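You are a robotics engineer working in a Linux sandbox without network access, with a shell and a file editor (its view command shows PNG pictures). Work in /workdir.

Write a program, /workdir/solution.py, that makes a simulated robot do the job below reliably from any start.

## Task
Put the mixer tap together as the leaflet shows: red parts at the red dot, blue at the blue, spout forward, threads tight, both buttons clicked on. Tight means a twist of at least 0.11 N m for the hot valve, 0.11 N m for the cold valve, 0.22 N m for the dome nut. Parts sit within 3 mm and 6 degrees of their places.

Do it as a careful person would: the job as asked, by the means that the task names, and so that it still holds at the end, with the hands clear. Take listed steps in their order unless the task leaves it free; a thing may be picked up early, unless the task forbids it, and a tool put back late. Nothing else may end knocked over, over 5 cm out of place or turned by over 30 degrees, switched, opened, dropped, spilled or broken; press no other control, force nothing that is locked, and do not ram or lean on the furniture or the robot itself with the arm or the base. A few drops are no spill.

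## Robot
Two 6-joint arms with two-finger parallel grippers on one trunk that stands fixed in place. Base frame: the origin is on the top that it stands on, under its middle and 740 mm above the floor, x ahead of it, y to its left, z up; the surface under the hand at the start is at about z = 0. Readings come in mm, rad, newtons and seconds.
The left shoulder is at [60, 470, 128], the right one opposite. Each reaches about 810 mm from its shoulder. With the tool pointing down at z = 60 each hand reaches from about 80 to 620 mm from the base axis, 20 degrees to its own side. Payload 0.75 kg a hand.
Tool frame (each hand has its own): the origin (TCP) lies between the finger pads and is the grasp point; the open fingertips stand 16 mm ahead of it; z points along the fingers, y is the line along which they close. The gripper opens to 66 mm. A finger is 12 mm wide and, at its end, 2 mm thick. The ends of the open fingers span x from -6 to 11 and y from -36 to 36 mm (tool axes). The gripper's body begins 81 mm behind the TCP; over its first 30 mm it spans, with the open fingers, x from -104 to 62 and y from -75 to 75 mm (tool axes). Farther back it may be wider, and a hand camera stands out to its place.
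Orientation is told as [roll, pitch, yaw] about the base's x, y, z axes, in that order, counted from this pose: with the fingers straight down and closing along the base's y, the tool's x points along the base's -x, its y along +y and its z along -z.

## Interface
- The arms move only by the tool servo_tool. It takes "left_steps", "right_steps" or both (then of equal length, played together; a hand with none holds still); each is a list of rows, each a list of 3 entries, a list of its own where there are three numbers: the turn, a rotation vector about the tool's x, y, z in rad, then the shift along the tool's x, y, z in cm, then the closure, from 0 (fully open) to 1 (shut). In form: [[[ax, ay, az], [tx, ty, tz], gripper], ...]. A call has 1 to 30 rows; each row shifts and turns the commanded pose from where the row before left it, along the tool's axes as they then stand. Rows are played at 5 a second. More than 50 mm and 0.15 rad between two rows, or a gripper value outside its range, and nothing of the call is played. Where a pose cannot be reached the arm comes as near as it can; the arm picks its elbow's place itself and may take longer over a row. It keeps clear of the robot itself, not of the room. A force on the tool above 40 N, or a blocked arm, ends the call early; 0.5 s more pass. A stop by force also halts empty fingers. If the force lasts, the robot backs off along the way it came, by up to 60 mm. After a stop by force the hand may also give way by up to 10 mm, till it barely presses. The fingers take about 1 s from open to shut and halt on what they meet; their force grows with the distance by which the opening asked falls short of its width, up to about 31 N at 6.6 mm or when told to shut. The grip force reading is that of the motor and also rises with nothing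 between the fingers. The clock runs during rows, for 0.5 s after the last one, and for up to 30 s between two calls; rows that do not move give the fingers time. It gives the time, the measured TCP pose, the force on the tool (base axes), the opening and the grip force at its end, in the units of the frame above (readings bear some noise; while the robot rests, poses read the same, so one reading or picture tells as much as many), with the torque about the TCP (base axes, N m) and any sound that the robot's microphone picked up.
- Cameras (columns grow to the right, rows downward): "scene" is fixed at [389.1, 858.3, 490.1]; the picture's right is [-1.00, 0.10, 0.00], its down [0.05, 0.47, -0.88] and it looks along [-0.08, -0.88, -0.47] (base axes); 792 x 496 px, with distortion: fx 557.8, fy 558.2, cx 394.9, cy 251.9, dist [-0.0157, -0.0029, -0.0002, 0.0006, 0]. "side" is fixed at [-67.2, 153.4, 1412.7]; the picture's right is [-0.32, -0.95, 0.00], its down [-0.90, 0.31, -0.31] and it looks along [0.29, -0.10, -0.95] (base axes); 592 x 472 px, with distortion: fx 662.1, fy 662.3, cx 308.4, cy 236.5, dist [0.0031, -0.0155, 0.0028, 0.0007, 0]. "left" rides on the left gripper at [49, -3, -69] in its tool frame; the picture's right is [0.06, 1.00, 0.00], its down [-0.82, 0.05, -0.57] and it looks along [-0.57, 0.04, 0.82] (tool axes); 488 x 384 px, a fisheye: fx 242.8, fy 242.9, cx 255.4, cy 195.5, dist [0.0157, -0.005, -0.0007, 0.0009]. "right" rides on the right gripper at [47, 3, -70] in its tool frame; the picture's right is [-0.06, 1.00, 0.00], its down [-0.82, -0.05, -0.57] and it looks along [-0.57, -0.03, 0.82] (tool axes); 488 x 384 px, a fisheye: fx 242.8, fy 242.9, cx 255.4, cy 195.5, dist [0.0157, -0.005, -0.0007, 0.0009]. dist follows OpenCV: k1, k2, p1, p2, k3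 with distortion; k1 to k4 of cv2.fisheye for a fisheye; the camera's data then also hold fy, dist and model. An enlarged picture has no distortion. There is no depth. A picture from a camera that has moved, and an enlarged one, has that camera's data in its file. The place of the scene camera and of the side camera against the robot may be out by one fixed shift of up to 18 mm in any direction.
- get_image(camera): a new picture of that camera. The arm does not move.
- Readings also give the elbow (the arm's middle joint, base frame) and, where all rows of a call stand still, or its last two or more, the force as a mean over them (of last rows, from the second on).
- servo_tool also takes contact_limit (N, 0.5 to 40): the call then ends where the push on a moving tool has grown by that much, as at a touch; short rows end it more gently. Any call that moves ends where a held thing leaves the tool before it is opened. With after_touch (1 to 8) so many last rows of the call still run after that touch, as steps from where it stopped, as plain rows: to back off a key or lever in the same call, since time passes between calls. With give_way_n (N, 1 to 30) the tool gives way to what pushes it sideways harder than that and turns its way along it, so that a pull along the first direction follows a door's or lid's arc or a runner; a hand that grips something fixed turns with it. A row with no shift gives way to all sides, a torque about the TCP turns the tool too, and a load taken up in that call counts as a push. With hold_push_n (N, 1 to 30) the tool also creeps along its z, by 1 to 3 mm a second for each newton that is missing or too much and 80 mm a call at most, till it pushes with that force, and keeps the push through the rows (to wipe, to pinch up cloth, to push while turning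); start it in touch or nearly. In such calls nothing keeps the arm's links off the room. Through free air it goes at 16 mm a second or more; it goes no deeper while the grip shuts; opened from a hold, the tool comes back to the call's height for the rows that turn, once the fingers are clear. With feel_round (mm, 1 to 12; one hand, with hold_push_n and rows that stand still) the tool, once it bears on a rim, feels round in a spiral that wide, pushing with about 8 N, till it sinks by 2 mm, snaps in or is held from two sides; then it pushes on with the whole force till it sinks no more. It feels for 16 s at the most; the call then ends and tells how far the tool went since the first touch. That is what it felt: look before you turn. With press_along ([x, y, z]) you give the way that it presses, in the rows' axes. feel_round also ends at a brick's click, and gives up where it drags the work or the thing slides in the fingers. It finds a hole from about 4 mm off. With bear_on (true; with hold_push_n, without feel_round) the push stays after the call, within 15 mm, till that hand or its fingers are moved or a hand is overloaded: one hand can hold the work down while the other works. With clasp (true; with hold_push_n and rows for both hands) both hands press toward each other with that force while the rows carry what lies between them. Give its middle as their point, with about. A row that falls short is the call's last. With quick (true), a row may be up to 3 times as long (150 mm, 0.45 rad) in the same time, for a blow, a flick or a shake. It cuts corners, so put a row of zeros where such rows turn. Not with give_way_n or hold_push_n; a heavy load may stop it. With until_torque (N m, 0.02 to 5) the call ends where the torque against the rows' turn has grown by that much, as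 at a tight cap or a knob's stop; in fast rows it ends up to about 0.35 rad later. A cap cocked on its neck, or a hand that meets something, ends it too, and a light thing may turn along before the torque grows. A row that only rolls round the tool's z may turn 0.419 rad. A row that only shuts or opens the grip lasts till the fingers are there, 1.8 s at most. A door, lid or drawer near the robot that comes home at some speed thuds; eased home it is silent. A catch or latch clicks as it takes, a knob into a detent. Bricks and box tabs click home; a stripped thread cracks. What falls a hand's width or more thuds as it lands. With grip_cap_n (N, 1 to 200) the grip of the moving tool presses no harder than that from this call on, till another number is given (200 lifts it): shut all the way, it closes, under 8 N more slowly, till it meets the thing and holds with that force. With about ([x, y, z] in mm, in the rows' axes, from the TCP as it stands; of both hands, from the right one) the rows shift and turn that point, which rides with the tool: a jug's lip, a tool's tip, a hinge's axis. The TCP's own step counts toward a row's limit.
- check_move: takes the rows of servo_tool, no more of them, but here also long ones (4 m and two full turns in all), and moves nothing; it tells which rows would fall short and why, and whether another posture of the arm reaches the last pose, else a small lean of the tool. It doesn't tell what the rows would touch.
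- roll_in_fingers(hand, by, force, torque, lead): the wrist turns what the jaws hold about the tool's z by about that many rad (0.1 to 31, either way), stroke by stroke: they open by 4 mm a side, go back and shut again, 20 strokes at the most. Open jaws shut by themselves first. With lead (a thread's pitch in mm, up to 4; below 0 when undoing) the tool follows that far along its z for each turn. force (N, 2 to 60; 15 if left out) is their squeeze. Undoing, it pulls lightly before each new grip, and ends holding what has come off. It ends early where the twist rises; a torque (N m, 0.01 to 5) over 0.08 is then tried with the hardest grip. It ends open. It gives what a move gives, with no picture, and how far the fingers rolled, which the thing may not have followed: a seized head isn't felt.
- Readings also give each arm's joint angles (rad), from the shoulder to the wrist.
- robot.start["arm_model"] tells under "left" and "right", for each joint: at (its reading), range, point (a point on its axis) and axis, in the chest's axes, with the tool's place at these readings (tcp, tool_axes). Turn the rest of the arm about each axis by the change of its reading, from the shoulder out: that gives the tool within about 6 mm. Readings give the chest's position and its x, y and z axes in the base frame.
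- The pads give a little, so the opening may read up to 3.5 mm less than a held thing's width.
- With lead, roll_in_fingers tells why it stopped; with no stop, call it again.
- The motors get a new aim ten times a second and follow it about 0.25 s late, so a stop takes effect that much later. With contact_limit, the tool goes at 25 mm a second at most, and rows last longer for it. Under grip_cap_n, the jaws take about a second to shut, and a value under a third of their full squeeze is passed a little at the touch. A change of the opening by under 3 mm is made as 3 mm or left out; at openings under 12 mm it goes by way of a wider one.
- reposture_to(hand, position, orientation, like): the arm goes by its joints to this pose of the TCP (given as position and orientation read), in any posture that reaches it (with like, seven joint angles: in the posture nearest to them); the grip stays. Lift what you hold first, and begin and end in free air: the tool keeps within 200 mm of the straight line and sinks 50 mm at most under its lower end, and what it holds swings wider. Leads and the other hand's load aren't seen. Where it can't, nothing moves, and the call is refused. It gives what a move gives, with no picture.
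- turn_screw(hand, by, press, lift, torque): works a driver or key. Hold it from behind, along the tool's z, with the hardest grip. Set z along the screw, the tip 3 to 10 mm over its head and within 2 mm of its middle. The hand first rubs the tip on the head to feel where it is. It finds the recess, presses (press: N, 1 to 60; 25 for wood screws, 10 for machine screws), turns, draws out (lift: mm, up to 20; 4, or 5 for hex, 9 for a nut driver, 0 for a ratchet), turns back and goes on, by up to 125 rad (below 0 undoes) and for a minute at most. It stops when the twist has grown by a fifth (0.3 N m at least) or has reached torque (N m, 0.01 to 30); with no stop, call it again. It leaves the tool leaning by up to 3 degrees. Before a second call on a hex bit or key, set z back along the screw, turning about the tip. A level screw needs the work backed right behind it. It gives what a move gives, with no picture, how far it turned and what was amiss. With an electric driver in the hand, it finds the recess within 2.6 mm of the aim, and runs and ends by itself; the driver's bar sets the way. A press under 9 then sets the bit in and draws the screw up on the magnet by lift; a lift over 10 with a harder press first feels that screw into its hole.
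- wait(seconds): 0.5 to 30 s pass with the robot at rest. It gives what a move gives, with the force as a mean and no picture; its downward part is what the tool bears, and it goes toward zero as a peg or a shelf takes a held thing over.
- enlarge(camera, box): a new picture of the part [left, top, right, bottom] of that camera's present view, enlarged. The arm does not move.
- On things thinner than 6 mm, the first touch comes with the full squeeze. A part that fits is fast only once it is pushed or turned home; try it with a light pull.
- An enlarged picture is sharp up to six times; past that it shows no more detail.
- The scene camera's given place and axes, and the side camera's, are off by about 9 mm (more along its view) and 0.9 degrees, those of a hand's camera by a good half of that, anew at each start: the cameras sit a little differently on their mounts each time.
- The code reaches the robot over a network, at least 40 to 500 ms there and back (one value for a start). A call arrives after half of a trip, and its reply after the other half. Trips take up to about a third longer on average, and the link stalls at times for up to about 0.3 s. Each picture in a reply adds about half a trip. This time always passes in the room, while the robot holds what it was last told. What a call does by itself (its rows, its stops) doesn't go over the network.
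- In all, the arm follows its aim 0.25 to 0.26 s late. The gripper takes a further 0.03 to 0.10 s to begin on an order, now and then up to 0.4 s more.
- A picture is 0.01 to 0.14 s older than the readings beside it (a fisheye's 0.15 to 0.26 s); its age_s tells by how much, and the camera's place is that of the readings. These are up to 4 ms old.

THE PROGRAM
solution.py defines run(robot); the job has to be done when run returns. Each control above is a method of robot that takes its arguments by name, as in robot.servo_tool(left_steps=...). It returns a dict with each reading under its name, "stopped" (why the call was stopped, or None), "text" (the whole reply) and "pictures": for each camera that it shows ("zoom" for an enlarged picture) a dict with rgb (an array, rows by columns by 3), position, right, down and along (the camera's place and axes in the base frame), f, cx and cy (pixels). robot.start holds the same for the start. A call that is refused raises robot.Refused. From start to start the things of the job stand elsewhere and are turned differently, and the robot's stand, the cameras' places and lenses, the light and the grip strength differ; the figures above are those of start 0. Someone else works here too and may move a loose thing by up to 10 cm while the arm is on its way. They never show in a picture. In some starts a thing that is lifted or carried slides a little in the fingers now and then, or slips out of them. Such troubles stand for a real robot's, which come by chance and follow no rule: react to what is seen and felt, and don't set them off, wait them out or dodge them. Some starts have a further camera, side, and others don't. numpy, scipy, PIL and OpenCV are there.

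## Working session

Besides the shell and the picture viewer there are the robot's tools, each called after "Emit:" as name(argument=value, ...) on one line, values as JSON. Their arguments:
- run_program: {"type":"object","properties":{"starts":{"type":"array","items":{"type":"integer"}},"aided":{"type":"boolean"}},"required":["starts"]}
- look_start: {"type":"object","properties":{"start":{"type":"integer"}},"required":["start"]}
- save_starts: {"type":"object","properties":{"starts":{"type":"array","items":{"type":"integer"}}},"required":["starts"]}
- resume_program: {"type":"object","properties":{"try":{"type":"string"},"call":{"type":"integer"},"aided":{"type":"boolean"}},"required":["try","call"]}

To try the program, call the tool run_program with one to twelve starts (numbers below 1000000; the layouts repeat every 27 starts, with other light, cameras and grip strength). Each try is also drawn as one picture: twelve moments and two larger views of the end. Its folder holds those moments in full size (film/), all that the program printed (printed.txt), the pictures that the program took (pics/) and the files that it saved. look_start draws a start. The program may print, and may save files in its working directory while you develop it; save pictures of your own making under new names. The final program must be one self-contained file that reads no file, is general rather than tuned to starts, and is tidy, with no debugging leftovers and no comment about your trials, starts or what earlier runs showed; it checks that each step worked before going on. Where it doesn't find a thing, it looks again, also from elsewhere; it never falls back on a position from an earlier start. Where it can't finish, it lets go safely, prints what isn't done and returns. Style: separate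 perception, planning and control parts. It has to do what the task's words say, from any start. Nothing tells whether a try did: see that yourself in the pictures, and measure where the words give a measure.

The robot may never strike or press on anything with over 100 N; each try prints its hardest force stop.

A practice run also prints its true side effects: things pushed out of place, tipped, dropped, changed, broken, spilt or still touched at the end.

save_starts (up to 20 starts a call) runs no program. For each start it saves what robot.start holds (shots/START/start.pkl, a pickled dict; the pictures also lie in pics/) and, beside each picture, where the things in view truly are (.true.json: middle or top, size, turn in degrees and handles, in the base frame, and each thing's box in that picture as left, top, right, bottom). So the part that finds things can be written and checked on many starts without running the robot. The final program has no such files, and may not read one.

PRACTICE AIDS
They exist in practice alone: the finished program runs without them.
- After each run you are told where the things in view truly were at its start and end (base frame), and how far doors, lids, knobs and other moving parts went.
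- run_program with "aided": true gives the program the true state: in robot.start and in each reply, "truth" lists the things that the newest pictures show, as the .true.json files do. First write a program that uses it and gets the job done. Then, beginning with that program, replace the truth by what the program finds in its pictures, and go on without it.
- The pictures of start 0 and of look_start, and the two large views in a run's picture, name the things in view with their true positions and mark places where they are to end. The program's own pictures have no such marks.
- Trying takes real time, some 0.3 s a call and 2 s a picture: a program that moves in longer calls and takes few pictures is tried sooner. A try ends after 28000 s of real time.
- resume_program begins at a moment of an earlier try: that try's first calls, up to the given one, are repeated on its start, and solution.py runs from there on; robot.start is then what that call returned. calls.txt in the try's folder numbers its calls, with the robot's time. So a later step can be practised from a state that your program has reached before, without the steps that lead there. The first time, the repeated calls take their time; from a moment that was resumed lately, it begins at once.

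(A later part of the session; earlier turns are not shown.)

```bash
cd /workdir && cat src/h_look.py
```

```text
# ======================================================================================
# Control: taking the hands where they have to go, and their cameras where they have to look
# ======================================================================================


class Crew:
    """The two arms in the scene; one works while the other waits aside."""

    def __init__(self, robot):
        self.arms = [Arm(robot, hand) for hand in ("left", "right")]
        self.scene = Scene([arm.model for arm in self.arms])
        self.parked = set()

    def travel(self, arm, goal):
        for other in self.arms:
            if other is not arm:
                self.park(other)
        self.parked.discard(arm)
        self._go(arm, goal)

    def park(self, arm):
        if arm not in self.parked:
            self._go(arm, frame(TOOL_DOWN, (260, arm.side * 430, 280)))
            self.parked.add(arm)

    def _go(self, arm, goal):
        load = (arm.part, arm.held) if arm.part else None
        hand = loaded_hand(max(arm.opening, FULL_OPENING * (1 - arm.closure)), load)
        path = plan_path(arm.model, arm.joints, arm.model.joints_for(goal), self.scene.obstacles(arm.part), hand)
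        arm.sweep(timed(path, 0.8 if load else 1.0))

    def face(self, arms, point, distance, tilt=0.0, spin=0.0, off=0.2, afresh=False):
        """Turns the camera of whichever of these arms does it best on a point; afresh, rather the one that waits."""
        obstacles = self.scene.obstacles()
        options = [(*plan_view(arm.model, obstacles, np.array(point, float), distance, tilt, spin, off), arm)
                   for arm in arms]
        _, pose, arm = min(options, key=lambda option: option[0] + (-4 if afresh else 0.7) * (option[2] in self.parked))
        if pose is None:
            return None
        arm.spread(FULL_OPENING)
        self.travel(arm, pose)
        return arm


class Lookout:
    """Keeps the scene up to date with what the hands' cameras show."""

    CALIBRATION_VIEWS = [(330, 0.6, 0.0, 0.35), (270, 0.3, 1.2, 0.5), (250, 0.0, 2.4, 0.35), (260, 0.55, 0.0, 0.7),
                         (250, 0.0, -2.4, 0.35)]

    def __init__(self, crew):
        self.crew, self.scene = crew, crew.scene

    def overviews(self, arm, crosswise=False):
        """Pictures from above that cover this arm's half of the table."""
        places = ((300, 150), (300, 330), (330, 480), (480, 60)) if crosswise else ((150, 280), (330, 320), (490, 300))
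        for x, y in places:
            point = np.array([x, y * arm.side, 0.0])
            spin = wrap(crosswise * np.pi / 2 - heading(point - arm.model.shoulder), np.pi)
            if self.crew.face([arm], point, 360, 0.0, spin):
                yield arm.look()

    def find_body(self, pictures):
        for picture in pictures:
            fit = find_body(picture, self.scene.tap())
            if fit.score > 0.5 and fit.support > 130:
                self.scene.body, self.scene.lost = flat(fit.pose), False
                return
        raise Trouble("the tap body is not to be seen")

    def body_views(self):
        if self.scene.body is not None:
            arm = self.crew.face(self.crew.arms, self.scene.body[:3, 3] + 40 * EZ, 320, 0.3, 0.0, 0.3)
            yield from [arm.look()] if arm else []
        for spin in (0.0, 1.5):
            for arm in self.crew.arms:
                for x in (330, 200, 460):
                    if self.crew.face([arm], (x, 0, 0), 400, 0.3, spin):
                        yield arm.look()

    def calibrate(self):
        """Finds the body, and from several views of it learns where each hand and its camera truly are."""
        self.find_body(chain((arm.look() for arm in self.crew.arms), self.body_views()))
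        calibration = Calibration([arm.model for arm in self.crew.arms], self.scene.body)
        for arm in self.crew.arms:
            seen = 0
            for count, (distance, tilt, spin, off) in enumerate(self.CALIBRATION_VIEWS * 2):
                if seen == len(self.CALIBRATION_VIEWS):
                    break
                if not self.crew.face([arm], self.scene.body[:3, 3] + 60 * EZ, distance + 8 * count, tilt, spin, off):
                    continue
                picture = arm.look()
                fit = best_fit(picture, BODY, [self.scene.body], firmness(30, 10), 40)
                fit = fit if fit.score > 0.55 else max(fit, find_body(picture), key=lambda fit: fit.merit)
                if fit.score > 0.45 and fit.support > 100:
                    calibration.add(arm.model, picture.pose, fit, arm.joints)
                    seen += 1
                fingers = fit_fingers(picture, arm.opening, arm.pose)
                if fingers.score > 0.75:
                    calibration.add(arm.model, picture.pose, fingers)
                calibration.solve()
                self.scene.body = calibration.body
            if seen < 3:
                raise Trouble(f"the {arm.hand} camera does not see the tap body")

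    def map_table(self, crosswise=False):
        """Finds the mats and the leaflet; gives the pictures."""
        halves = {arm.side: list(self.overviews(arm, crosswise)) for arm in self.crew.arms}
        pictures = halves[1] + halves[-1]
        fits = {BOARDS[side]: find_board(halves[side], side) for side in BOARDS}
        for shape, fit in {**fits, LEAFLET: find_leaflet(pictures)}.items():
            if fit.score > 0.5:
                self.scene.furniture[shape] = flat(fit.pose)
        return pictures

    def screen(self, without=None):
        return [Shape().include(self.scene.tap(without), self.scene.body, 0)]

    def inspect(self, point, spin=0.0):
        """Takes a close look at a place, and notes the part that lies there."""
        arm = self.crew.face(self.crew.arms, point, 250, 0.3, spin, 0.35)
        if arm is None:
            return None
        close, loose, sightings = arm.look(point, 60), self.scene.loose(), []
        screens = self.screen() if norm((point - self.scene.body[:3, 3])[:2]) < 230 else ()
        for kind, colour in dict.fromkeys(part.sort for part in loose):
            alike = [part for part in loose if part.sort == (kind, colour)]
            if kind is SPOUT and alike[0].pose is not None:
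                continue
            picture, reach = (arm.look(), 40) if kind is SPOUT else (close, 28)
            fit = find_part(picture, kind, colour, point, reach, self.scene.settle, screens)
            if fit.score > kind.sure and fit.support > kind.least:
                sightings.append((fit, alike))
        if not sightings:
            return None
        fit, alike = max(sightings, key=lambda sighting: sighting[0].merit)
        part = min(alike, key=lambda part: 25 if part.pose is None else norm((part.pose - fit.pose)[:3, 3]))
        part.pose = fit.pose
        self.scene.clear_sleeve()
        return part

    def examine(self, pictures, wanted, point, spin=0.0, most=30):
        """Inspects what stands out in these pictures, beginning near the point, till the wanted parts are found."""
        mats = [self.scene.furniture[board] for board in BOARDS.values() if board in self.scene.furniture]
        known = self.scene.placed(*BOARDS.values()) + [(self.scene.robot, np.eye(4))]
        foregrounds = [Foreground(picture, mats, known) for picture in pictures]
        for _ in range(most):
            spots = [spot for foreground in foregrounds for spot in foreground.spots()]
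            if not spots or all(part.pose is not None for part in wanted):
                return
            point = max(spots, key=lambda spot: min(spot[0], 0.4) - norm(spot[1] - point) / 2000
                        - 0.5 * (abs(spot[1][1]) > 560))[1]
            part = self.inspect(point, spin)
            for foreground in foregrounds:
                foreground.strike(point, 16)
                if part:
                    foreground.cover(part.kind.shape, part.pose)

    def survey(self):
        self.examine(self.map_table(), self.scene.parts, np.array([400.0, -300.0, 0.0]))

    def locate(self, part):
        """Looks for a part ever farther afield; after a false find it goes on where it left off."""
        part.search = part.search or self._searches(part)
        for _ in part.search:
            if part.pose is not None:
                return
        part.search = None
        raise Trouble(f"the {part.name} is not to be found")

    def _searches(self, part):
        if part.last is None:
            yield self.examine(self.map_table(True), [part], self.scene.body[:3, 3], 1.5, 20)
        elif norm((part.last - self.scene.seat(part)[:3, 3])[:2]) < 40:
            yield self.on_tap(part, True)
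        last = self.scene.body[:3, 3] if part.last is None else part.last
        places = apply(self.scene.body, [(x, y, 50) for x in (-115, -58, 0, 58, 115) for y in (-45, 0, 45)])
        places = sorted(places, key=lambda point: norm(point - last))
        for spin in (0.0, 1.5):
            point = np.array([*last[:2], 0.0])
            arm = self.crew.face(self.crew.arms, point, 370, 0.0, spin, 0.3)
            yield arm and self.examine([arm.look()], [part], point, spin, 5)
            while places and norm((places[0] - last)[:2]) < 90:
                yield self.inspect(places.pop(0))
        yield self.examine(self.map_table(True), [part], last, 1.5, 20)
        for point in places:
            yield self.inspect(point)
        for other in self.scene.loose():
            other.pose = None
        yield self.examine(self.map_table(), self.scene.loose(), last, -0.8)

    def see(self, arm, part):
        """A close look at a loose part that the hand has come to."""
        kind, before = part.kind, part.pose
        picture = arm.look() if kind is SPOUT else arm.look(apply(before, kind.centre), kind.size + 20)
        swings = product((0, 0.3, -0.3), (0, 0.17, -0.17, 0.35, -0.35), (0,)) if kind is SPOUT else [UPRIGHT]
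        poses = [before @ shift(z=SLEEVE) @ turn(swing) @ shift(z=-SLEEVE) for swing in swings]
        fit = refind_part(picture, kind, poses, firmness((6, 6, 2.5), 8), 16, self.screen())
        if fit.score < kind.sure - 0.08 or not painted(picture, kind, part.colour, fit.pose):
            part.pose, part.last = None, before[:3, 3]
            raise Trouble(f"the {part.name} is not where it was")
        part.pose = kind.like(fit.pose, before)

    def tap(self, arm, centre, radius, hiding=None, pose=None):
        """Finds the body anew from where the hand is, which takes out the arm's own errors there."""
        whole, close = arm.look(), arm.look(centre, radius)
        screens = [] if pose is None else [Shape().include(hiding.kind.shape, pose, 0)]
        fit = fit_tap(whole, close, self.scene.tap(hiding), self.scene.body, screens)
        change = difference(self.scene.body, fit.pose)
        if fit.score < (0.36 if norm(change[:3]) < 5 and norm(change[3:]) < 0.025 else 0.5):
            self.scene.lost = True
            raise Trouble("the tap body is not where it was")
        self.scene.body = fit.pose
        return whole, close

    def in_hand(self, arm, picture):
        """How the part sits in the fingers: it may have slid, or swung about the line between them."""
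        kind, tool = arm.part.kind, arm.pose
        pads = shift(1.5, 0, TIP - 4)
        poses = [tool @ pads @ turn(EY * swing) @ inverse(pads) @ arm.held for swing in (0, 0.2, -0.2, 0.45, -0.45)]
        fit = refind_part(picture, kind, poses, firmness((3, 1.5, 3), (2.5, 8, 4), tool), 7, self.screen())
        if fit.score < kind.sure - 0.15:
            raise Trouble(f"the {arm.part.name} is not to be seen in the fingers")
        arm.held = kind.like(inverse(tool) @ fit.pose, arm.held)

    def held_lie(self, arm):
        """A look at the held part, and how it stands to its seat."""
        self.in_hand(arm, arm.look() if arm.part.kind is SPOUT else arm.look(apply(arm.load, EZ * 12), 45))
        return self.scene.lie(arm.part, arm.load)

    def over_tap(self, arm):
        """Where the held part and the tap are, one against the other."""
        whole, close = self.tap(arm, apply(arm.load, EZ * 8), 58, arm.part, arm.load)
        self.in_hand(arm, whole if arm.part.kind is SPOUT else close)

    def on_tap(self, part, afresh=False):
        """A slanting look for a part that has been let go: on the way to its seat, or else caught on the rim."""
        kind, expected = part.kind, self.scene.where(part)
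        middle = apply(self.scene.seat(part), EZ * (part.clear / 3 + kind.centre[2]))
        arm = self.crew.face(self.crew.arms, middle, 200, 0.75 - 0.15 * afresh, float(afresh), 0.25, afresh)
        if arm is None:
            raise Trouble(f"no camera gets a view of the {part.name}")
        yaw = 0.0 if expected is None else heading(self.scene.lie(part, expected)[:3, 0])
        whole, close = self.tap(arm, middle, 45 + part.clear / 3, part, expected)
        picture, screens = whole if kind is SPOUT else close, self.screen(part)
        seat = self.scene.seat(part) @ turn(EZ * yaw)
        turns = {VALVE: (0, 0.35, -0.35), SPOUT: (0, 0.15, -0.15), HANDLE: (0, 0.5, -0.5)}.get(kind, (0,))
        poses = [seat @ frame(about_z(by), EZ * z) for z in np.arange(0, part.clear + 3, 2) for by in turns]
        fit = slide_part(picture, kind, poses, screens)
        if fit.score < kind.sure:
            poses = [seat @ shift(z=z) @ turn(tilt * level(k * np.pi / 3)) for z in {0, part.entry, part.clear}
                     for tilt, count in ((0, 1), (0.3, 6)) for k in range(count)]
            fit = max(fit, refind_part(picture, kind, poses, firmness(5, 10), 18, screens), key=lambda fit: fit.merit)
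        part.mounted, part.last = None, seat[:3, 3]
        part.pose = fit.pose if fit.score > kind.sure - 0.1 and fit.support > 0.55 * kind.least else None

    def turned(self, arm, part):
        """A quick look at a threaded part between the open fingers."""
        picture = arm.look(apply(part.pose, part.kind.centre), part.kind.size + 12)
        poses = [part.pose @ turn(EZ * by) for by in ((0, 0.35, -0.35) if part.kind.folds else (0,))]
        fit = refind_part(picture, part.kind, poses, firmness(3, (1, 1, 10)), 5, self.screen())
        if fit.score > 0.4:
            part.pose = fit.pose

    def spout_heading(self, spout):
        """How far the mounted spout is swung from forward."""
        middle = apply(self.scene.where(spout), (60, 0, 30))
        for spin in (0.0, 1.2, -1.2):
            arm = self.crew.face(self.crew.arms, middle, 230, 0.0, spin, 0.1)
            if arm is None:
                continue
            whole, _ = self.tap(arm, middle, 120, spout, self.scene.where(spout))
            poses = [self.scene.where(spout), *spun(self.scene.seat(spout), 72, self.scene.body[:3, 3])]
            fit = refind_part(whole, SPOUT, poses, firmness(0.7, (1, 1, 10)), 2, self.screen(spout))
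            if fit.score > 0.35:
                error = heading(self.scene.lie(spout, fit.pose)[:3, 0])
                spout.mounted = spout.seat @ turn(EZ * error)
                return error
        raise Trouble("the spout is not to be seen")
```

```bash
cd /workdir && cat src/i_job.py
```

```text
# ======================================================================================
# Control: the job
# ======================================================================================


class Fitter:
    """Puts the tap together, checking each step and trying it again if it did not work."""

    ATTEMPTS = 14
    WRIST_BACK, WRIST_ON = -2.45, 2.7

    def __init__(self, robot):
        self.troubles = (Trouble, robot.Refused)
        self.crew = Crew(robot)
        self.scene, self.eyes = self.crew.scene, Lookout(self.crew)
        self.planner = Planner(self.scene, self.crew.arms)

    def run(self):
        try:
            self.persist(self.eyes.calibrate)
            self.persist(self.eyes.survey)
            self.persist(self.draw_in)
            for part in self.scene.parts:
                self.persist(self.install, part)
                if part.kind is NUT:
                    self.persist(self.aim_spout)
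            self.persist(self.aim_spout)
        except self.troubles as trouble:
            print(f"Giving up: {trouble}")
        self.stand_clear()
        left = [part.name for part in self.scene.parts if not part.done]
        print("Not done: " + ", ".join(left) if left else "The tap is put together.")

    def persist(self, step, *arguments):
        for attempt in range(self.ATTEMPTS):
            try:
                if attempt:
                    self.recover()
                return step(*arguments)
            except self.troubles as trouble:
                if attempt == self.ATTEMPTS - 1:
                    raise
                print(f"Trying again: {trouble}")

    def recover(self):
        """Notes what has been dropped, and takes the hands off the work."""
        for arm in self.crew.arms:
            if arm in self.crew.parked:
                continue
            arm.relax()
            if arm.part and not GRIPS[arm.part.kind].fits(arm.opening):
                arm.part.last, arm.part = arm.load[:3, 3], None
            if arm.part:
                self.lift(arm)
            elif arm.pose[2, 3] < 185:
                arm.grip(arm.opening + 10 if arm.closure == 1 else arm.opening)
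                arm.move(backed(arm.pose, STANDOFF))
        if self.scene.lost and not self.holder():
            self.eyes.find_body(self.eyes.body_views())
        elif self.scene.lost:
            self.set_down(self.holder())
            self.eyes.find_body(self.eyes.body_views())

    def stand_clear(self):
        for step in (self.recover, lambda: self.holder() and self.set_down(self.holder()),
                     *(lambda arm=arm: self.crew.park(arm) for arm in self.crew.arms)):
            try:
                step()
            except self.troubles as trouble:
                print(f"While standing clear: {trouble}")

    def holder(self):
        return next((arm for arm in self.crew.arms if arm.part), None)

    # ---- taking and letting go

    def approach(self, arm, tool, grasp, standoff=STANDOFF):
        arm.spread(grasp.opening)
        self.crew.travel(arm, backed(tool, standoff))

    def close_on(self, arm, tool, grip):
        arm.move(backed(tool, 18))
        arm.trim(EZ * 18, tool[:3, 3], 0.8, 3)
        arm.move(tool, 8, learn=False)
        short = (tool - arm.pose)[:3, 3] @ tool[:3, 2]
        if 1.2 < short < 8:
            arm.move(backed(tool, -short), 8, learn=False)
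        if norm((tool - arm.pose)[:3, 3]) > 6:
            raise Trouble("the fingers do not get round it")
        arm.grip(0)
        if not grip.fits(arm.opening):
            raise Trouble("the fingers did not close on it")

    def let_go(self, arm, grip, distance=STANDOFF):
        arm.relax()
        if arm.part:
            arm.part.pose, arm.part = arm.load, None
        arm.grip(grip.width + 12)
        arm.move(backed(arm.pose, distance), 10)

    def lift(self, arm):
        """Raises the held part off the ground, or off the tap."""
        lie = self.scene.lie(arm.part, arm.load)
        rise = arm.part.clear + 12 - lie[2, 3] if norm(lie[:2, 3]) < 25 else min(35, 110 - arm.load[2, 3])
        if rise > 0:
            arm.move(moved(arm.pose, EZ * rise), 8)

    def pick(self, arm, part, grasp):
        planned = self.scene.settle(part.kind, part.pose, 4)
        self.planner.failed.append(planned @ grasp.pose)
        self.approach(arm, planned @ grasp.pose, grasp)
        self.eyes.see(arm, part)
        pose = self.scene.settle(part.kind, part.pose, 4)
        change = difference(planned, pose)
        if norm(change[:3]) > 10 or norm(change[3:]) > 0.2:
            raise Trouble(f"the {part.name} lies otherwise than was planned for")
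        pose, obstacles = moved(part.pose, (pose - part.pose)[:3, 3] / 2), self.scene.obstacles(part)
        tool = pose @ grasp.pose
        as_planned = frame(planned @ grasp.pose, tool[:3, 3])
        if crowding(obstacles, grasp.opening, tool) > crowding(obstacles, grasp.opening, as_planned) + 1:
            tool = as_planned
        self.close_on(arm, tool, GRIPS[part.kind])
        arm.part, arm.held, part.pose, part.search = part, inverse(arm.pose) @ part.pose, None, None
        arm.held[1, 3] -= apply(arm.held, EZ * grasp.hold[0])[1]
        self.lift(arm)
        self.planner.failed.pop()

    def set_down(self, arm):
        """Stands the held part on a free spot; if it has slid up between the fingers, it has to drop the last bit."""
        part, rests = arm.part, self.planner.rests(arm.part, arm.load[:3, 3])
        for drop in (shift(), shift(z=8)):
            _, pose = self.planner.setting_down(arm, part, drop @ arm.held, rests, self.scene.obstacles(part))
            if pose is not None:
                break
        else:
            raise Trouble(f"there is no room to set the {part.name} down")

        def at(height):
            return moved(pose @ inverse(drop @ arm.held), EZ * height)

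        self.crew.travel(arm, at(30))
        self.eyes.held_lie(arm)
        arm.move(at(8), 8)
        arm.move(at(-4), 4, learn=False)
        self.let_go(arm, GRIPS[part.kind])
        part.pose = self.scene.settle(part.kind, part.pose)

    def fetch(self, part):
        """Takes the part, or one like it, in a grip that can mount it; sets it down otherwise first if none can."""
        for _ in range(4):
            alike = [other for other in self.scene.loose() if other.sort == part.sort and other.pose is not None]
            if not alike:
                self.eyes.locate(part)
                alike = [part]
            options = [(*self.planner.mounting(part, other.pose, self.scene.obstacles(other), {}), other)
                       for other in ([part] if self.within(part, 25, np.inf, np.pi) else alike)]
            cost, choice, source = min(options, key=lambda option: option[0])
            part.pose, source.pose = source.pose, part.pose
            part.last, source.last = source.last, part.last
            staged_cost, staged = self.planner.staging(part) if cost > 10 else (np.inf, None)
            if cost < staged_cost + 3:
                self.pick(choice[0], part, choice[1])
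                return choice[0]
            if staged is None:
                break
            self.pick(staged[0], part, staged[1])
            self.set_down(staged[0])
            self.eyes.see(staged[0], part)
        part.pose, part.last = None, part.pose[:3, 3]
        raise Trouble(f"no hand can take the {part.name} to its place")

    # ---- mounting

    def draw_in(self):
        """Slides the bare body to where both hands reach it well."""
        for _ in range(4):
            goal = self.planner.body_goal()
            _, choice = self.planner.dragging(goal)
            if choice is None or norm((goal - self.scene.body)[:3, 3]) < 20:
                return
            arm, grasp = choice
            self.approach(arm, self.scene.body @ grasp.pose, grasp, 85)
            self.eyes.tap(arm, apply(self.scene.body, EZ * 90), 60)
            self.close_on(arm, self.scene.body @ grasp.pose, BAR_GRIP)
            held = inverse(arm.pose) @ self.scene.body
            self.scene.lost = True
            arm.drag((goal - self.scene.body)[:3, 3])
            self.scene.body = flat(arm.pose @ held)
            self.let_go(arm, BAR_GRIP, 100)
            self.eyes.find_body(self.eyes.body_views())

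    def install(self, part):
        """Takes a part on from wherever it has got to."""
        if self.within(part, 25, np.inf, np.pi):
            self.eyes.on_tap(part, afresh=True)
        if not (self.started(part) or self.seated(part)):
            self.offer(self.holder() or self.fetch(part), part)
            self.eyes.on_tap(part)
        if self.started(part) and not (part.home and self.seated(part)):
            (self.screw if part.torque else self.click)(part)
            part.home = True
            self.eyes.on_tap(part)
        if not self.seated(part):
            raise Trouble(f"the {part.name} is not in its seat")
        yaw = heading(self.scene.lie(part, part.pose)[:3, 0])
        part.mounted, part.pose, part.done = part.seat @ turn(EZ * yaw), None, True

    def within(self, part, aside, above, tilt):
        """Whether a part that has been let go is this near its seat."""
        if part.pose is None:
            return False
        lie = self.scene.lie(part, part.pose)
        return norm(lie[:2, 3]) < aside and lie[2, 3] < above and tilt_of(lie) <= tilt

    def seated(self, part):
        return self.within(part, 2.5, 4.0 if part.kind is RING else 2.6, 0.1)

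    def started(self, part):
        """Whether a part that has to be turned or clicked home stands ready for that."""
        return bool(part.torque or part.kind is BUTTON) and self.within(part, 4, part.entry - 2, 0.15)

    def offer(self, arm, part):
        """Brings the held part over its seat, finds the way in, lets it down and lets go."""
        _, pose = self.planner.seating(arm, part, arm.held, self.scene.obstacles(part))
        if pose is None or part.misses % 5 == 4:
            self.set_down(arm)
            part.misses += 1
            raise Trouble(f"the {part.name} has to be taken otherwise")
        spin, clicks = frame(self.scene.lie(part, pose)), arm.clicks

        def at(height):
            return self.scene.seat(part) @ shift(z=height) @ spin @ inverse(arm.held)

        self.crew.travel(arm, at(part.clear + 22))
        self.eyes.over_tap(arm)
        arm.move(at(part.clear + 12), 8)
        arm.move(at(part.entry + 5), 6)
        if self.enter(arm, part):
            if self.scene.lie(part, arm.load)[2, 3] > 4:
                arm.move(at(4 if part.torque else -1), 5, learn=False)
            self.press(arm, part.force, arm.held[:3, 3])
            if self.scene.lie(part, arm.load)[2, 3] < part.entry - min(6, part.entry / 3):
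                self.let_go(arm, GRIPS[part.kind], max(STANDOFF, part.clear + 5))
                part.home = part.kind is BUTTON and arm.clicks > clicks
                return
        part.misses += 1
        raise Trouble(f"the {part.name} does not go on")

    def enter(self, arm, part):
        """Lines the held part up by sight and lowers it; tells whether it got past the rim."""
        self.eyes.over_tap(arm)
        seat = self.scene.seat(part)
        arm.trim(apply(arm.held, part.mouth), apply(seat, part.mouth + EZ * part.entry))
        depth = self.scene.lie(part, arm.load)[2, 3] - part.entry + 11
        arm.move(moved(arm.pose, -depth * seat[:3, 2]), 3, learn=False)
        lie = self.eyes.held_lie(arm)
        if lie[2, 3] > part.entry - 3.5 and tilt_of(lie) < 0.12:
            if part.kind is BUTTON and lie[2, 3] < part.entry - 1.5:
                arm.push(-8 * EZ, arm.held[:3, 3])
            elif part.kind is not BUTTON and part.misses:
                arm.feel(-seat[:3, 2])
            lie = self.eyes.held_lie(arm)
        return lie[2, 3] + 30 * max(0.0, tilt_of(lie) - 0.1) < part.entry - 3.5

    def press(self, arm, most, point):
        """Presses down ever harder, till there is a click."""
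        clicks = arm.clicks
        for force in np.arange(min(4, most), most + 1, 4):
            if arm.push(-EZ * force, point) or arm.clicks > clicks:
                break

    def click(self, part):
        """Presses a button home with the tips of the shut fingers."""
        _, choice = self.planner.take(part.kind.shape, self.scene.seat(part), PRESSING_GRIP.from_above,
                                      self.scene.obstacles(part))
        if choice is None:
            raise Trouble(f"no hand reaches the {part.name} from above")
        arm, grasp = choice
        self.approach(arm, self.scene.seat(part) @ grasp.pose, grasp)
        self.eyes.tap(arm, part.pose[:3, 3], 58, part, part.pose)
        tool = self.scene.seat(part) @ grasp.pose
        arm.spread(0)
        arm.move(moved(tool, EZ * 5), 6)
        arm.trim(EZ * TIP, apply(tool, EZ * TIP))
        arm.move(moved(tool, EZ * -3), 3, learn=False)
        self.press(arm, 34, EZ * TIP)
        arm.relax()
        arm.move(backed(arm.pose, STANDOFF))

    def screw(self, part):
        """Turns a part home from above, stroke by stroke, till its twist is reached."""
        grip, seat = TURNING_GRIPS[part.kind], self.scene.seat(part)
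        lie = self.scene.lie(part, part.pose)
        part.pose = seat @ frame(about_z(heading(lie[:3, 0])), EZ * lie[2, 3])
        _, choice = self.planner.take(part.kind.shape, part.pose, grip.from_above, self.scene.obstacles(part), rise=55)
        if choice is None:
            raise Trouble(f"no hand reaches the {part.name} from above")
        arm, grasp = choice

        def start():
            tools = [part.pose @ grasp.pose for grasp in grip.from_above]
            return min(tools, key=lambda tool: abs(arm.model.wrist_for(tool) - self.WRIST_BACK))

        self.approach(arm, start(), grasp, 55)
        self.eyes.turned(arm, part)
        arm.move(backed(start(), 8))
        for stroke in range(10):
            arm.roll(arm.model.wrist_for(start()) - arm.wrist)
            self.eyes.turned(arm, part)
            tool = start()
            arm.move(tool, 8)
            arm.trim(np.zeros(3), tool[:3, 3])
            arm.grip(0)
            if not grip.fits(arm.opening):
                raise Trouble(f"the fingers did not close on the {part.name}")
            held = inverse(arm.pose) @ part.pose
            arm.push(-2 * EZ)
            far = self.scene.lie(part, part.pose)[2, 3] > 4.5
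            tight = (arm.roll(self.WRIST_ON - arm.wrist, 0.3 if far else 0.1, until_torque=part.torque / 2)
                     and self.tighten(arm, part.torque))
            part.pose = arm.pose @ held
            arm.relax()
            arm.grip(grip.width + 14)
            if tight:
                return arm.move(backed(arm.pose, 55))
        raise Trouble(f"the {part.name} does not come tight")

    def tighten(self, arm, torque):
        for _ in range(30):
            if arm.wrist > 3.0 or arm.roll(0.015):
                break
            if arm.twist > torque:
                return True
        return False

    def aim_spout(self):
        """Swings the spout by its outlet till it points forward."""
        spout = self.scene.spout
        spout.done = False
        for _ in range(4):
            error = self.eyes.spout_heading(spout)
            if abs(error) < 0.045:
                spout.done = True
                return
            pose = self.scene.where(spout)
            _, choice = self.planner.take(SPOUT.shape, pose, OUTLET_GRIP.from_above, self.scene.obstacles(spout),
                                          lambda arm, grasp: approach_cost(arm.model, self.scene.seat(spout) @ grasp.pose))
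            if choice is None:
                raise Trouble("no hand reaches the spout")
            arm, grasp = choice
            self.approach(arm, pose @ grasp.pose, grasp)
            self.close_on(arm, pose @ grasp.pose, OUTLET_GRIP)
            held = inverse(arm.pose) @ pose
            steps = int(abs(error) / 0.04) + 1
            for k in range(steps):
                arm.move(pose @ turn(-EZ * error * (k + 1) / steps) @ inverse(held), 4, learn=False)
            self.let_go(arm, OUTLET_GRIP)
        raise Trouble("the spout does not stay forward")


def run(robot):
    Fitter(robot).run()
```

```bash
cd /workdir && cat src/f_plan.py
```

```text
# ======================================================================================
# Planning: the scene, paths and grasps
# ======================================================================================


class Part:
    """One part of the tap: where it goes on the body, and where it is.

    entry: the height of its foot when it meets the close fit that it goes into or over.
    top: the top of what it goes over. mouth: the height in the part at which that close fit begins."""

    def __init__(self, name, kind, x, z, entry, top=0.0, mouth=0.0, colour=None, torque=None, force=2.0):
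        self.name, self.kind, self.colour, self.torque, self.force = name, kind, colour, torque, force
        self.seat = frame(about_z(-np.pi / 2), (x, 0, z))
        self.entry, self.clear, self.mouth = entry - z, max(top, entry) - z, mouth * EZ
        self.pose = None  # while it lies loose, if that is known
        self.last = None  # where it was before it was lost
        self.search = None  # the search for it, as far as it has got
        self.mounted = None  # its pose on the body, once it is there
        self.misses = 0  # how often it has not gone on
        self.home = False  # whether it has been turned tight or clicked on
        self.done = False

    @property
    def sort(self):
        return self.kind, self.colour


def parts_in_order():
    """The parts in the order of the leaflet."""
    taps = (("hot", -PORT_X, "red"), ("cold", PORT_X, "blue"))
    stem, cartridge = 135.3, 147.0
    return [*(Part(f"{name} valve", VALVE, x, 61.3, PORT_Z, colour=colour, torque=0.25) for name, x, colour in taps),
            Part("check valve", CHECK_VALVE, 0, 99.7, POST_Z, colour="green"),
            Part("lower glide ring", RING, 0, COLLAR_Z, POST_Z, cartridge),
            Part("spout", SPOUT, 0, 78.9, POST_Z, cartridge),
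            Part("upper glide ring", RING, 0, 116.9, POST_Z, cartridge),
            Part("dome nut", NUT, 0, 121.4, POST_Z, cartridge, torque=0.4),
            *(Part(f"{name} shroud", SHROUD, x, PORT_Z, stem - 24, stem, 24, force=5) for name, x, _ in taps),
            *(Part(f"{name} handle", HANDLE, x, 108.4, stem, force=12) for name, x, _ in taps),
            *(Part(f"{name} button", BUTTON, x, 128.4, stem, colour=colour, force=20) for name, x, colour in taps)]


class Obstacles:
    """Things that a hand has to keep clear of."""

    def __init__(self, placed):
        self.items = []
        for shape, pose in placed:
            points = apply(pose, cloud_of(shape))
            self.items.append((shape, inverse(pose), points, points.min(0), points.max(0)))

    def clearance(self, shape, points, pose, enough=25.0, table=True):
        """The gap round a shape, which has these points on it, at this pose."""
        points, back = apply(pose, points), inverse(pose)
        low, high = points.min(0) - enough, points.max(0) + enough
        gap = min(enough, low[2] + enough) if table else enough
        for other, to_other, cloud, least, most in self.items:
            if (least > high).any() or (most < low).any():
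                continue
            near = cloud[((cloud > low) & (cloud < high)).all(1)]
            if len(near):
                gap = min(gap, shape.distance(apply(back, near)).min())
            near = points[((points > least - enough) & (points < most + enough)).all(1)]
            if len(near):
                gap = min(gap, other.distance(apply(to_other, near)).min())
        return gap


def robot_shape(models, margin):
    """The trunk and the arms' feet; the robot stops a hand that comes within a margin of them."""
    trunk, column = 55 + margin / 3, 65 + margin
    shape = Shape(6.0).lathe([(trunk, 0), (trunk, 60), (trunk - 20, 60), (trunk - 20, 130 + margin / 3)])
    shape.rod(*MAST, 16 + margin / 3)
    for model in models:
        shape.lathe([(105, 0), (105, 22), (column, 22), (column, 175 + margin)], shift(*model.shoulder[:2]))
    return shape


class Scene:
    """What is known of the things on the table."""

    def __init__(self, models):
        self.parts = parts_in_order()
        self.spout = next(part for part in self.parts if part.kind is SPOUT)
        self.body, self.lost = None, False
        self.furniture = {}  # the poses of the shapes that stay where they are
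        self.robot, self.guard = robot_shape(models, 0), robot_shape(models, 30)

    def seat(self, part):
        return self.body @ part.seat

    def where(self, part):
        return part.pose if part.mounted is None else self.body @ part.mounted

    def lie(self, part, pose):
        """A pose as seen from the part's seat."""
        return inverse(self.seat(part)) @ pose

    def loose(self):
        return [part for part in self.parts if part.mounted is None]

    def clear_sleeve(self):
        """Forgets any part that is thought to lie inside the spout's sleeve, which looks much like a nut."""
        for part in self.loose():
            if part is not self.spout and part.pose is not None and self.spout.pose is not None:
                if norm(apply(part.pose, part.kind.centre) - apply(self.spout.pose, EZ * SLEEVE / 2)) < 20:
                    part.pose = None

    def tap(self, without=None):
        """The body with the parts that are on it."""
        shape = Shape().include(BODY)
        for part in self.parts:
            if part.mounted is not None and part is not without:
                shape.include(part.kind.shape, part.mounted, 0.05 if part.kind is SPOUT else 0.5)
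        return shape

    def placed(self, *without):
        """Each known thing as (shape, pose)."""
        things = list(self.furniture.items()) + [(BODY, self.body)]
        things += [(part.kind.shape, self.where(part)) for part in self.parts if part not in without]
        return [(shape, pose) for shape, pose in things if pose is not None and shape not in without]

    def obstacles(self, *without):
        return Obstacles(self.placed(*without) + [(self.guard, np.eye(4))])

    def ground(self, points, inset=0.0):
        """The height of the table, a mat, a ring's stand or the tap's base under each point."""
        slabs = [(self.furniture.get(board), *BOARD_HALF, BOARD_Z) for board in BOARDS.values()]
        heights = np.zeros(len(points))
        for pose, length, width, top in slabs + [(self.body, 140, 60, DOT_Z), (self.body, 116, 26, 61)]:
            if pose is not None:
                heights[(np.abs(apply(inverse(pose), points)[:, :2]) < np.array([length, width]) - inset).all(1)] = top
        for side, board in BOARDS.items():
            x, y, radius, top = FIXTURES[side][-1]
            if board in self.furniture:
                heights[np.linalg.norm((points - apply(self.furniture[board], (x, y, 0)))[:, :2], axis=1) < radius - inset] = top
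        return heights

    def settle(self, kind, pose, most=np.inf):
        """The pose let down or raised till the part rests on the ground, unless it is too far above it."""
        points = apply(pose, kind.cloud)
        gap = (points[:, 2] - self.ground(points, 2.0)).min()
        return moved(pose, -gap * EZ) if gap < most else pose


@lru_cache(None)
def cloud_of(shape):
    return shape.cloud(4.0 if shape.spacing < 2 else 8.0)


@lru_cache(None)
def hand_at(opening):
    shape = hand_shape(opening)
    return shape, shape.corners


def loaded_hand(opening, load=None):
    """The hand's shape and points, with the part and its pose in the tool's frame if it holds one."""
    shape, points = hand_at(round(opening))
    if load is None:
        return shape, points
    kind, pose = load[0].kind, load[1]
    return (Shape().include(shape, weight=0).include(kind.shape, pose, 0),
            np.vstack([points, apply(pose, kind.cloud[::3])]))


ROW_LIMITS = np.array([0.07, 0.07, 0.09, 0.11, 0.11, 0.13])  # rad a row


def timed(corners, pace=1.0):
    """Rows of joint angles through these corners, starting and ending gently."""
    corners = np.array(corners)
    lengths = np.r_[0, np.cumsum(np.linalg.norm(np.diff(corners, axis=0) / ROW_LIMITS, axis=1) + 1e-6)]
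    count = int(lengths[-1] / pace) + 3
    speeds = np.minimum(np.minimum(np.arange(count) + 0.6, count - 0.6 - np.arange(count)) / 2, 1)
    gone = np.cumsum(speeds) / speeds.sum() * lengths[-1]
    return np.column_stack([np.interp(gone, lengths, column) for column in corners.T])


def raised(model, joints, z):
    """Joints that hold the tool at least this high, drawn in as far as its reach asks."""
    pose = model.tool(joints)
    if pose[2, 3] >= z:
        return joints
    inward = unit((model.shoulder - pose[:3, 3]) * [1, 1, 0])
    for drawn in range(0, 200, 10):
        higher = model.joints_for(moved(pose, EZ * (z - pose[2, 3]) + inward * drawn), joints)
        if higher[2] + model.errors[2] - model.crook > 0.3:
            break
    return higher.clip(model.limits[:, 0] + 0.03, model.limits[:, 1] - 0.03)


def plan_path(model, start, goal, obstacles, hand, margin=18.0):
    """The lowest way from one set of joints to another that keeps the margin, or else the roomiest.

    Near the mast it may have to swing out by the waist before the hand turns."""
    ends = [obstacles.clearance(*hand, model.tool(joints), margin) for joints in (start, goal)]
    places = np.array([model.tool(joints)[:3, 3] for joints in (start, goal)])
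    best = None
    waists = (np.pi, 1.3) if max(start[0], goal[0]) > 1.3 else (np.pi,)
    for waist, z in product(waists, (0, *np.arange(places[:, 2].min() + 35, 340, 35))):
        corners = [start, *(np.minimum(raised(model, end, z), [waist, *[np.inf] * 5]) for end in (start, goal)), goal]
        spare = 0.0
        for joints in timed(corners, 0.6):
            pose = model.tool(joints)
            wanted = min(margin, (np.array(ends) - 2 + 0.2 * np.linalg.norm(places - pose[:3, 3], axis=1)).min())
            spare = min(spare, obstacles.clearance(*hand, pose, margin) - wanted)
            if best is not None and spare < best[0]:
                break
        if best is None or spare > best[0]:
            best = (spare, corners)
        if spare >= 0:
            break
    return best[1]


def strain(model, pose):
    """How awkward this pose is for the arm; without end where it cannot take it."""
    joints = model.joints_for(pose)
    ease = model.ease(joints)
    return np.inf if ease < 0 else 6 * max(0.0, 0.35 - ease) + 0.15 * joints[5] ** 2 + 0.1 * joints[3] ** 2


def view(model, point, distance, tilt, spin, off=0.2):
    """The tool's pose for a look at a point, along a line that leans outward by tilt and passes the fingers by off."""
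    sight = about_z(heading(point - model.shoulder)) @ about_y(-tilt) @ about_z(spin) @ TOOL_DOWN
    rotation = sight @ about_y(off)
    return frame(rotation, point - distance * sight[:, 2] - rotation @ model.mount()[:3, 3])


def plan_view(model, obstacles, point, distance, tilt=0.0, spin=0.0, off=0.2):
    """The view nearest to the wanted one that the arm can take, with its cost."""
    options = []
    for lean in np.arange(-0.45, 1.1, 0.15):
        for twist in (0, -0.8, 0.8, -1.6, 1.6):
            pose = view(model, point, distance, tilt + lean, spin + twist, off)
            cost = strain(model, pose)
            if cost < np.inf:
                options.append((0.3 * cost + 4 * abs(lean) + abs(twist), pose))
    options.sort(key=lambda option: option[0])
    hand = loaded_hand(FULL_OPENING)
    return next((option for option in options if obstacles.clearance(*hand, option[1]) > 15), (np.inf, None))


def backed(pose, distance):
    return pose @ shift(z=-distance)


def cheapest(options, extra):
    """The best of some (cost, option); extra, the slow part of a cost, is only reckoned while it can matter."""
    best = (np.inf, None)
    for cost, option in sorted(options, key=lambda entry: entry[0]):
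        if cost >= best[0]:
            break
        best = min(best, (cost + extra(option), option), key=lambda entry: entry[0])
    return best


class Grip:
    """How the fingers can take a kind of part.

    holds, the best first: the height at which the pads take it, and how far the fingertips reach past that.
    lean: how far the tool may lean from the part's axis when it puts the part on the tap."""

    LEANS = np.radians([0, 10, 20, 35, 45, 55, 65, 80, 100, 115, 135, 160, 170, 180])

    def __init__(self, width, holds, lean, azimuths=range(0, 360, 15), x=0.0, pad=1.5):
        self.width, self.holds, self.lean, self.azimuths = width, holds, np.radians(lean + 1), azimuths
        self.x, self.pad = x, pad

    @cached_property
    def grasps(self):
        return [Grasp(self, hold, np.radians(azimuth), lean, margin, 0.8 * rank + 0.15 * (16 - margin))
                for rank, hold in enumerate(self.holds) for azimuth in self.azimuths
                for lean in {*self.LEANS, *-self.LEANS[:-1]} for margin in (16, 9)]

    @cached_property
    def from_above(self):
        return [grasp for grasp in self.grasps if abs(grasp.lean) < self.lean]

    def fits(self, opening):
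        return -7 < opening - self.width < 4


class Grasp:
    """The tool's pose in a part's frame, and how far the fingers open for it."""

    def __init__(self, grip, hold, azimuth, lean, margin, cost):
        height, bite = hold
        self.pose = (shift(grip.x, 0, height) @ frame(about_z(azimuth) @ about_y(lean) @ TOOL_DOWN)
                     @ shift(-grip.pad, 0, bite - TIP))
        self.hold, self.azimuth, self.lean, self.opening = hold, azimuth, lean, grip.width + margin
        self.cost = cost + abs(lean) * (1.0 if lean > 0 else 1.5)


GRIPS = {VALVE: Grip(24, [(26, 6), (29, 3)], 65, range(0, 360, 30)),
         CHECK_VALVE: Grip(16, [(41, 3), (36, 4)], 65),
         RING: Grip(40, [(2.3, 3.8)], 20),
         SPOUT: Grip(40, [(33, 4.5), (35, 3.5)], 55, (90, 270)),
         NUT: Grip(40, [(20, 8), (23, 4)], 45),
         SHROUD: Grip(38, [(16, 7), (18, 4)], 35),
         HANDLE: Grip(24, [(14, 6)], 20, range(45, 360, 90)),
         BUTTON: Grip(18, [(7.5, 4), (8.5, 2.5)], 35)}
TURNING_GRIPS = {VALVE: Grip(23, [(26, 0)], 0, range(30, 360, 60), pad=0), NUT: Grip(40, [(12, 0)], 0, pad=0)}
BAR_GRIP = Grip(50, [(52, 4)], 35, (0, 180))
PRESSING_GRIP = Grip(0, [(16, 0)], 20, range(0, 360, 30))
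OUTLET_GRIP = Grip(17, [(77, 5)], 35, (0, 180), 130)
SET_DOWN_STANCES = {RING: [(0, UPRIGHT)], HANDLE: [(0, UPRIGHT)],
                    SPOUT: [(0, (0, 0.26, 0)), (5, (1.5, 0.07, -0.07)), (5, (-1.5, 0.07, 0.07))]}
STANDOFF = 45.0
ROOM = 10.0  # a gap that is as good as any


def approach_cost(model, tool, rise=30.0):
    """How awkward it is to come to this pose along the fingers and to go straight up from it."""
    slant = angle_between(tool[:3, 2], -EZ)
    if slant > 1.17 or strain(model, tool) == np.inf:
        return np.inf
    return 2 * slant ** 2 + max(strain(model, pose) for pose in (tool, backed(tool, STANDOFF), moved(tool, EZ * rise)))


def crowding(obstacles, opening, tool):
    """How close the open hand comes to things on its way to this pose, where its tips may just touch."""
    hand = loaded_hand(opening)
    gap = ROOM
    for back in (2, 17, 32, STANDOFF):
        gap = min(gap, obstacles.clearance(*hand, backed(tool, back), ROOM) + 0.05 * (back - 2))
        if gap < 0.3:
            return np.inf
    return 10 / (gap + 1) - 10 / (ROOM + 1)


class Planner:
    """Chooses arms, grasps and places."""

    def __init__(self, scene, arms):
        self.scene, self.arms = scene, arms
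        self.failed = []  # poses of a tool at which a grasp did not work

    def takes(self, pose, grasps, rise=30.0):
        """Each (cost, (arm, grasp)) with which an arm can get to a thing at this pose, were nothing in the way."""
        options = [(grasp.cost + approach_cost(arm.model, pose @ grasp.pose, rise), (arm, grasp))
                   for arm in self.arms if norm(pose[:3, 3] - arm.model.shoulder) < 850
                   for grasp in grasps if pose[2, :3] @ grasp.pose[:3, 2] < -0.39]
        return [option for option in options if option[0] < np.inf]

    def take(self, shape, pose, grasps, obstacles, onward=lambda arm, grasp: 0.0, rise=30.0):
        """The best (cost, (arm, grasp)) for a thing; onward gives the cost of what is to follow."""
        itself = Obstacles([(shape, pose)])

        def extra(option):
            tool, opening = pose @ option[1].pose, option[1].opening
            cost = crowding(obstacles, opening, tool)
            if cost == np.inf or itself.clearance(*loaded_hand(opening), tool, 3, table=False) < 0:
                return np.inf
            changes = [difference(tool, failed) for failed in self.failed]
            return cost + onward(*option) + 2 * sum(norm(step[:3]) < 25 and norm(step[3:]) < 0.4 for step in changes)

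        return cheapest(self.takes(pose, grasps, rise), extra)

    def put(self, arm, kind, held, poses, obstacles, rise=30.0):
        """The best (cost, pose) of these to let a held part down to."""
        return cheapest([(approach_cost(arm.model, pose @ inverse(held), rise), pose) for pose in poses],
                        lambda pose: crowding(obstacles, GRIPS[kind].width + 10, pose @ inverse(held)))

    def seating(self, arm, part, held, obstacles):
        """The best (cost, pose) for a held part on its way down to its seat."""
        count = (0 if part.torque else part.kind.folds) or 24
        start = min(part.entry - 3, 10)
        poses = [self.scene.seat(part) @ frame(about_z(2 * np.pi * k / count), EZ * start) for k in range(count)]
        return self.put(arm, part.kind, held, poses, obstacles, part.clear - start + 15)

    def mounting(self, part, pose, obstacles, known):
        """The best (cost, (arm, grasp)) to take such a part from this pose to its seat; known keeps the seatings."""

        def onward(arm, grasp):
            key = (arm, grasp.hold, grasp.lean, grasp.azimuth * (part.kind is SPOUT))
            if key not in known:
                known[key] = self.seating(arm, part, inverse(grasp.pose), obstacles)[0]
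            return known[key] + 8 * max(0.0, -grasp.lean - 0.55)  # a camera under the hand sees the seat edge-on

        grasps = GRIPS[part.kind].from_above
        return self.take(part.kind.shape, self.scene.settle(part.kind, pose, 4), grasps, obstacles, onward)

    def free_spots(self, part, obstacles, near):
        """Level places with room round them, each with its cost, in reach of the arm that is nearest to the seat."""
        seat = self.scene.seat(part)[:3, 3]
        shoulder = min((arm.model.shoulder for arm in self.arms), key=lambda point: norm(point - seat))
        spots = np.array([(x, y, 0.0) for x in range(90, 500, 25) for y in range(-475, 500, 25)])
        rim = np.array([level(angle) * 26 for angle in np.arange(8) * np.pi / 4])
        heights = self.scene.ground((spots[:, None] + rim).reshape(-1, 3)).reshape(len(spots), -1)
        spots[:, 2] = heights.max(1)
        gaps = np.min([shape.distance(apply(back, spots + EZ * 20)) for shape, back, *_ in obstacles.items
                       if shape not in BOARDS.values()], axis=0)
        reach = np.linalg.norm((spots - shoulder)[:, :2], axis=1)
        costs = (np.abs(reach - 350) - 130).clip(0) / 25 + (80 - gaps).clip(0) / 12 + np.linalg.norm(spots - near, axis=1) / 200
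        good = (np.ptp(heights, axis=1) == 0) & (spots[:, 2] <= BOARD_Z) & (gaps > 45)
        return sorted(zip(costs[good], spots[good]), key=lambda entry: entry[0])[:100:4]

    def rests(self, part, near):
        """Where and how a part could be set down: (cost, pose, what it would then add to get it mounted)."""
        obstacles, seatings = self.scene.obstacles(part), {}
        kind, spots = part.kind, self.free_spots(part, obstacles, near)

        def rest(cost, pose):
            @lru_cache(None)
            def onward():
                if obstacles.clearance(kind.shape, kind.cloud, moved(pose, EZ * 6), ROOM) < 4:
                    return np.inf
                return 0.0 if self.mounting(part, pose, obstacles, seatings)[0] < 10 else 12.0
            return cost, pose, onward

        return [rest(cost + place_cost, moved(kind.resting(about_z(k * np.pi / 6) @ rot(vector)), spot))
                for cost, vector in SET_DOWN_STANCES.get(kind, [(0, UPRIGHT), (5, LYING)])
                for k in range(12) for place_cost, spot in spots]

    def setting_down(self, arm, part, held, rests, obstacles):
        """The best (cost, pose) to set a held part down in."""
        options = []
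        for cost, pose, onward in rests:
            if part.kind is not SPOUT and tilt_of(pose) > 1:
                pose = pose @ turn(-EZ * heading(held[2, :3]))  # so that the fingers come from above
            options.append((cost + approach_cost(arm.model, pose @ inverse(held)), (pose, onward)))

        def extra(option):
            cost = crowding(obstacles, GRIPS[part.kind].width + 10, option[0] @ inverse(held))
            return cost if cost == np.inf else cost + option[1]()

        cost, option = cheapest(options, extra)
        return cost, option and option[0]

    def staging(self, part):
        """The best (cost, (arm, grasp)) to take a part and set it down where and as it is easier to mount."""
        obstacles, rests, known = self.scene.obstacles(part), self.rests(part, part.pose[:3, 3]), {}

        def onward(arm, grasp):
            key = (arm, grasp.hold, grasp.lean, grasp.azimuth * (part.kind is SPOUT))
            if key not in known:
                known[key] = self.setting_down(arm, part, inverse(grasp.pose), rests, obstacles)[0]
            return known[key]

        pose = self.scene.settle(part.kind, part.pose, 4)
        return self.take(part.kind.shape, pose, GRIPS[part.kind].grasps, obstacles, onward)

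    def dragging(self, goal):
        """The best (cost, (arm, grasp)) to slide the body by the flat sides of its bar."""
        return self.take(BODY, self.scene.body, BAR_GRIP.from_above, self.scene.obstacles(BODY),
                         lambda arm, grasp: approach_cost(arm.model, goal @ grasp.pose, 85), 85)

    def body_goal(self):
        """Where to slide the body so that both hands reach all of it from above."""
        body, obstacles = self.scene.body, self.scene.obstacles(BODY)
        shoulders = np.array([arm.model.shoulder[:2] for arm in self.arms])
        whole = Shape(6.0).include(BODY).include(SPOUT.shape, self.scene.spout.seat)

        def far(pose):
            seats = apply(pose, [(0, 0, 0), (-PORT_X, 0, 0), (PORT_X, 0, 0)])[:, :2]
            beyond = (np.linalg.norm(seats[:, None] - shoulders, axis=2) - 505).clip(0)
            return 5 * (beyond.min(1) ** 2).sum() + beyond[0].max() ** 2

        def crowded(pose):
            start = obstacles.clearance(BODY, cloud_of(BODY), body, 30, False)
            for share in np.arange(1, 7) / 6:
                gap = obstacles.clearance(BODY, cloud_of(BODY), nudged(body, share * difference(body, pose)), 30, False)
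                if gap < min(12, start - 1):
                    return np.inf
            return 0.6 * (30 - obstacles.clearance(whole, cloud_of(whole), pose, 30, False)) ** 2

        poses = [body] + [frame(body, (x, y, 0)) for x in range(200, 380, 10) for y in range(-100, 101, 10)]
        return cheapest([(far(pose) + 150 * (pose is not body) + norm(pose - body), pose) for pose in poses], crowded)[1]
```

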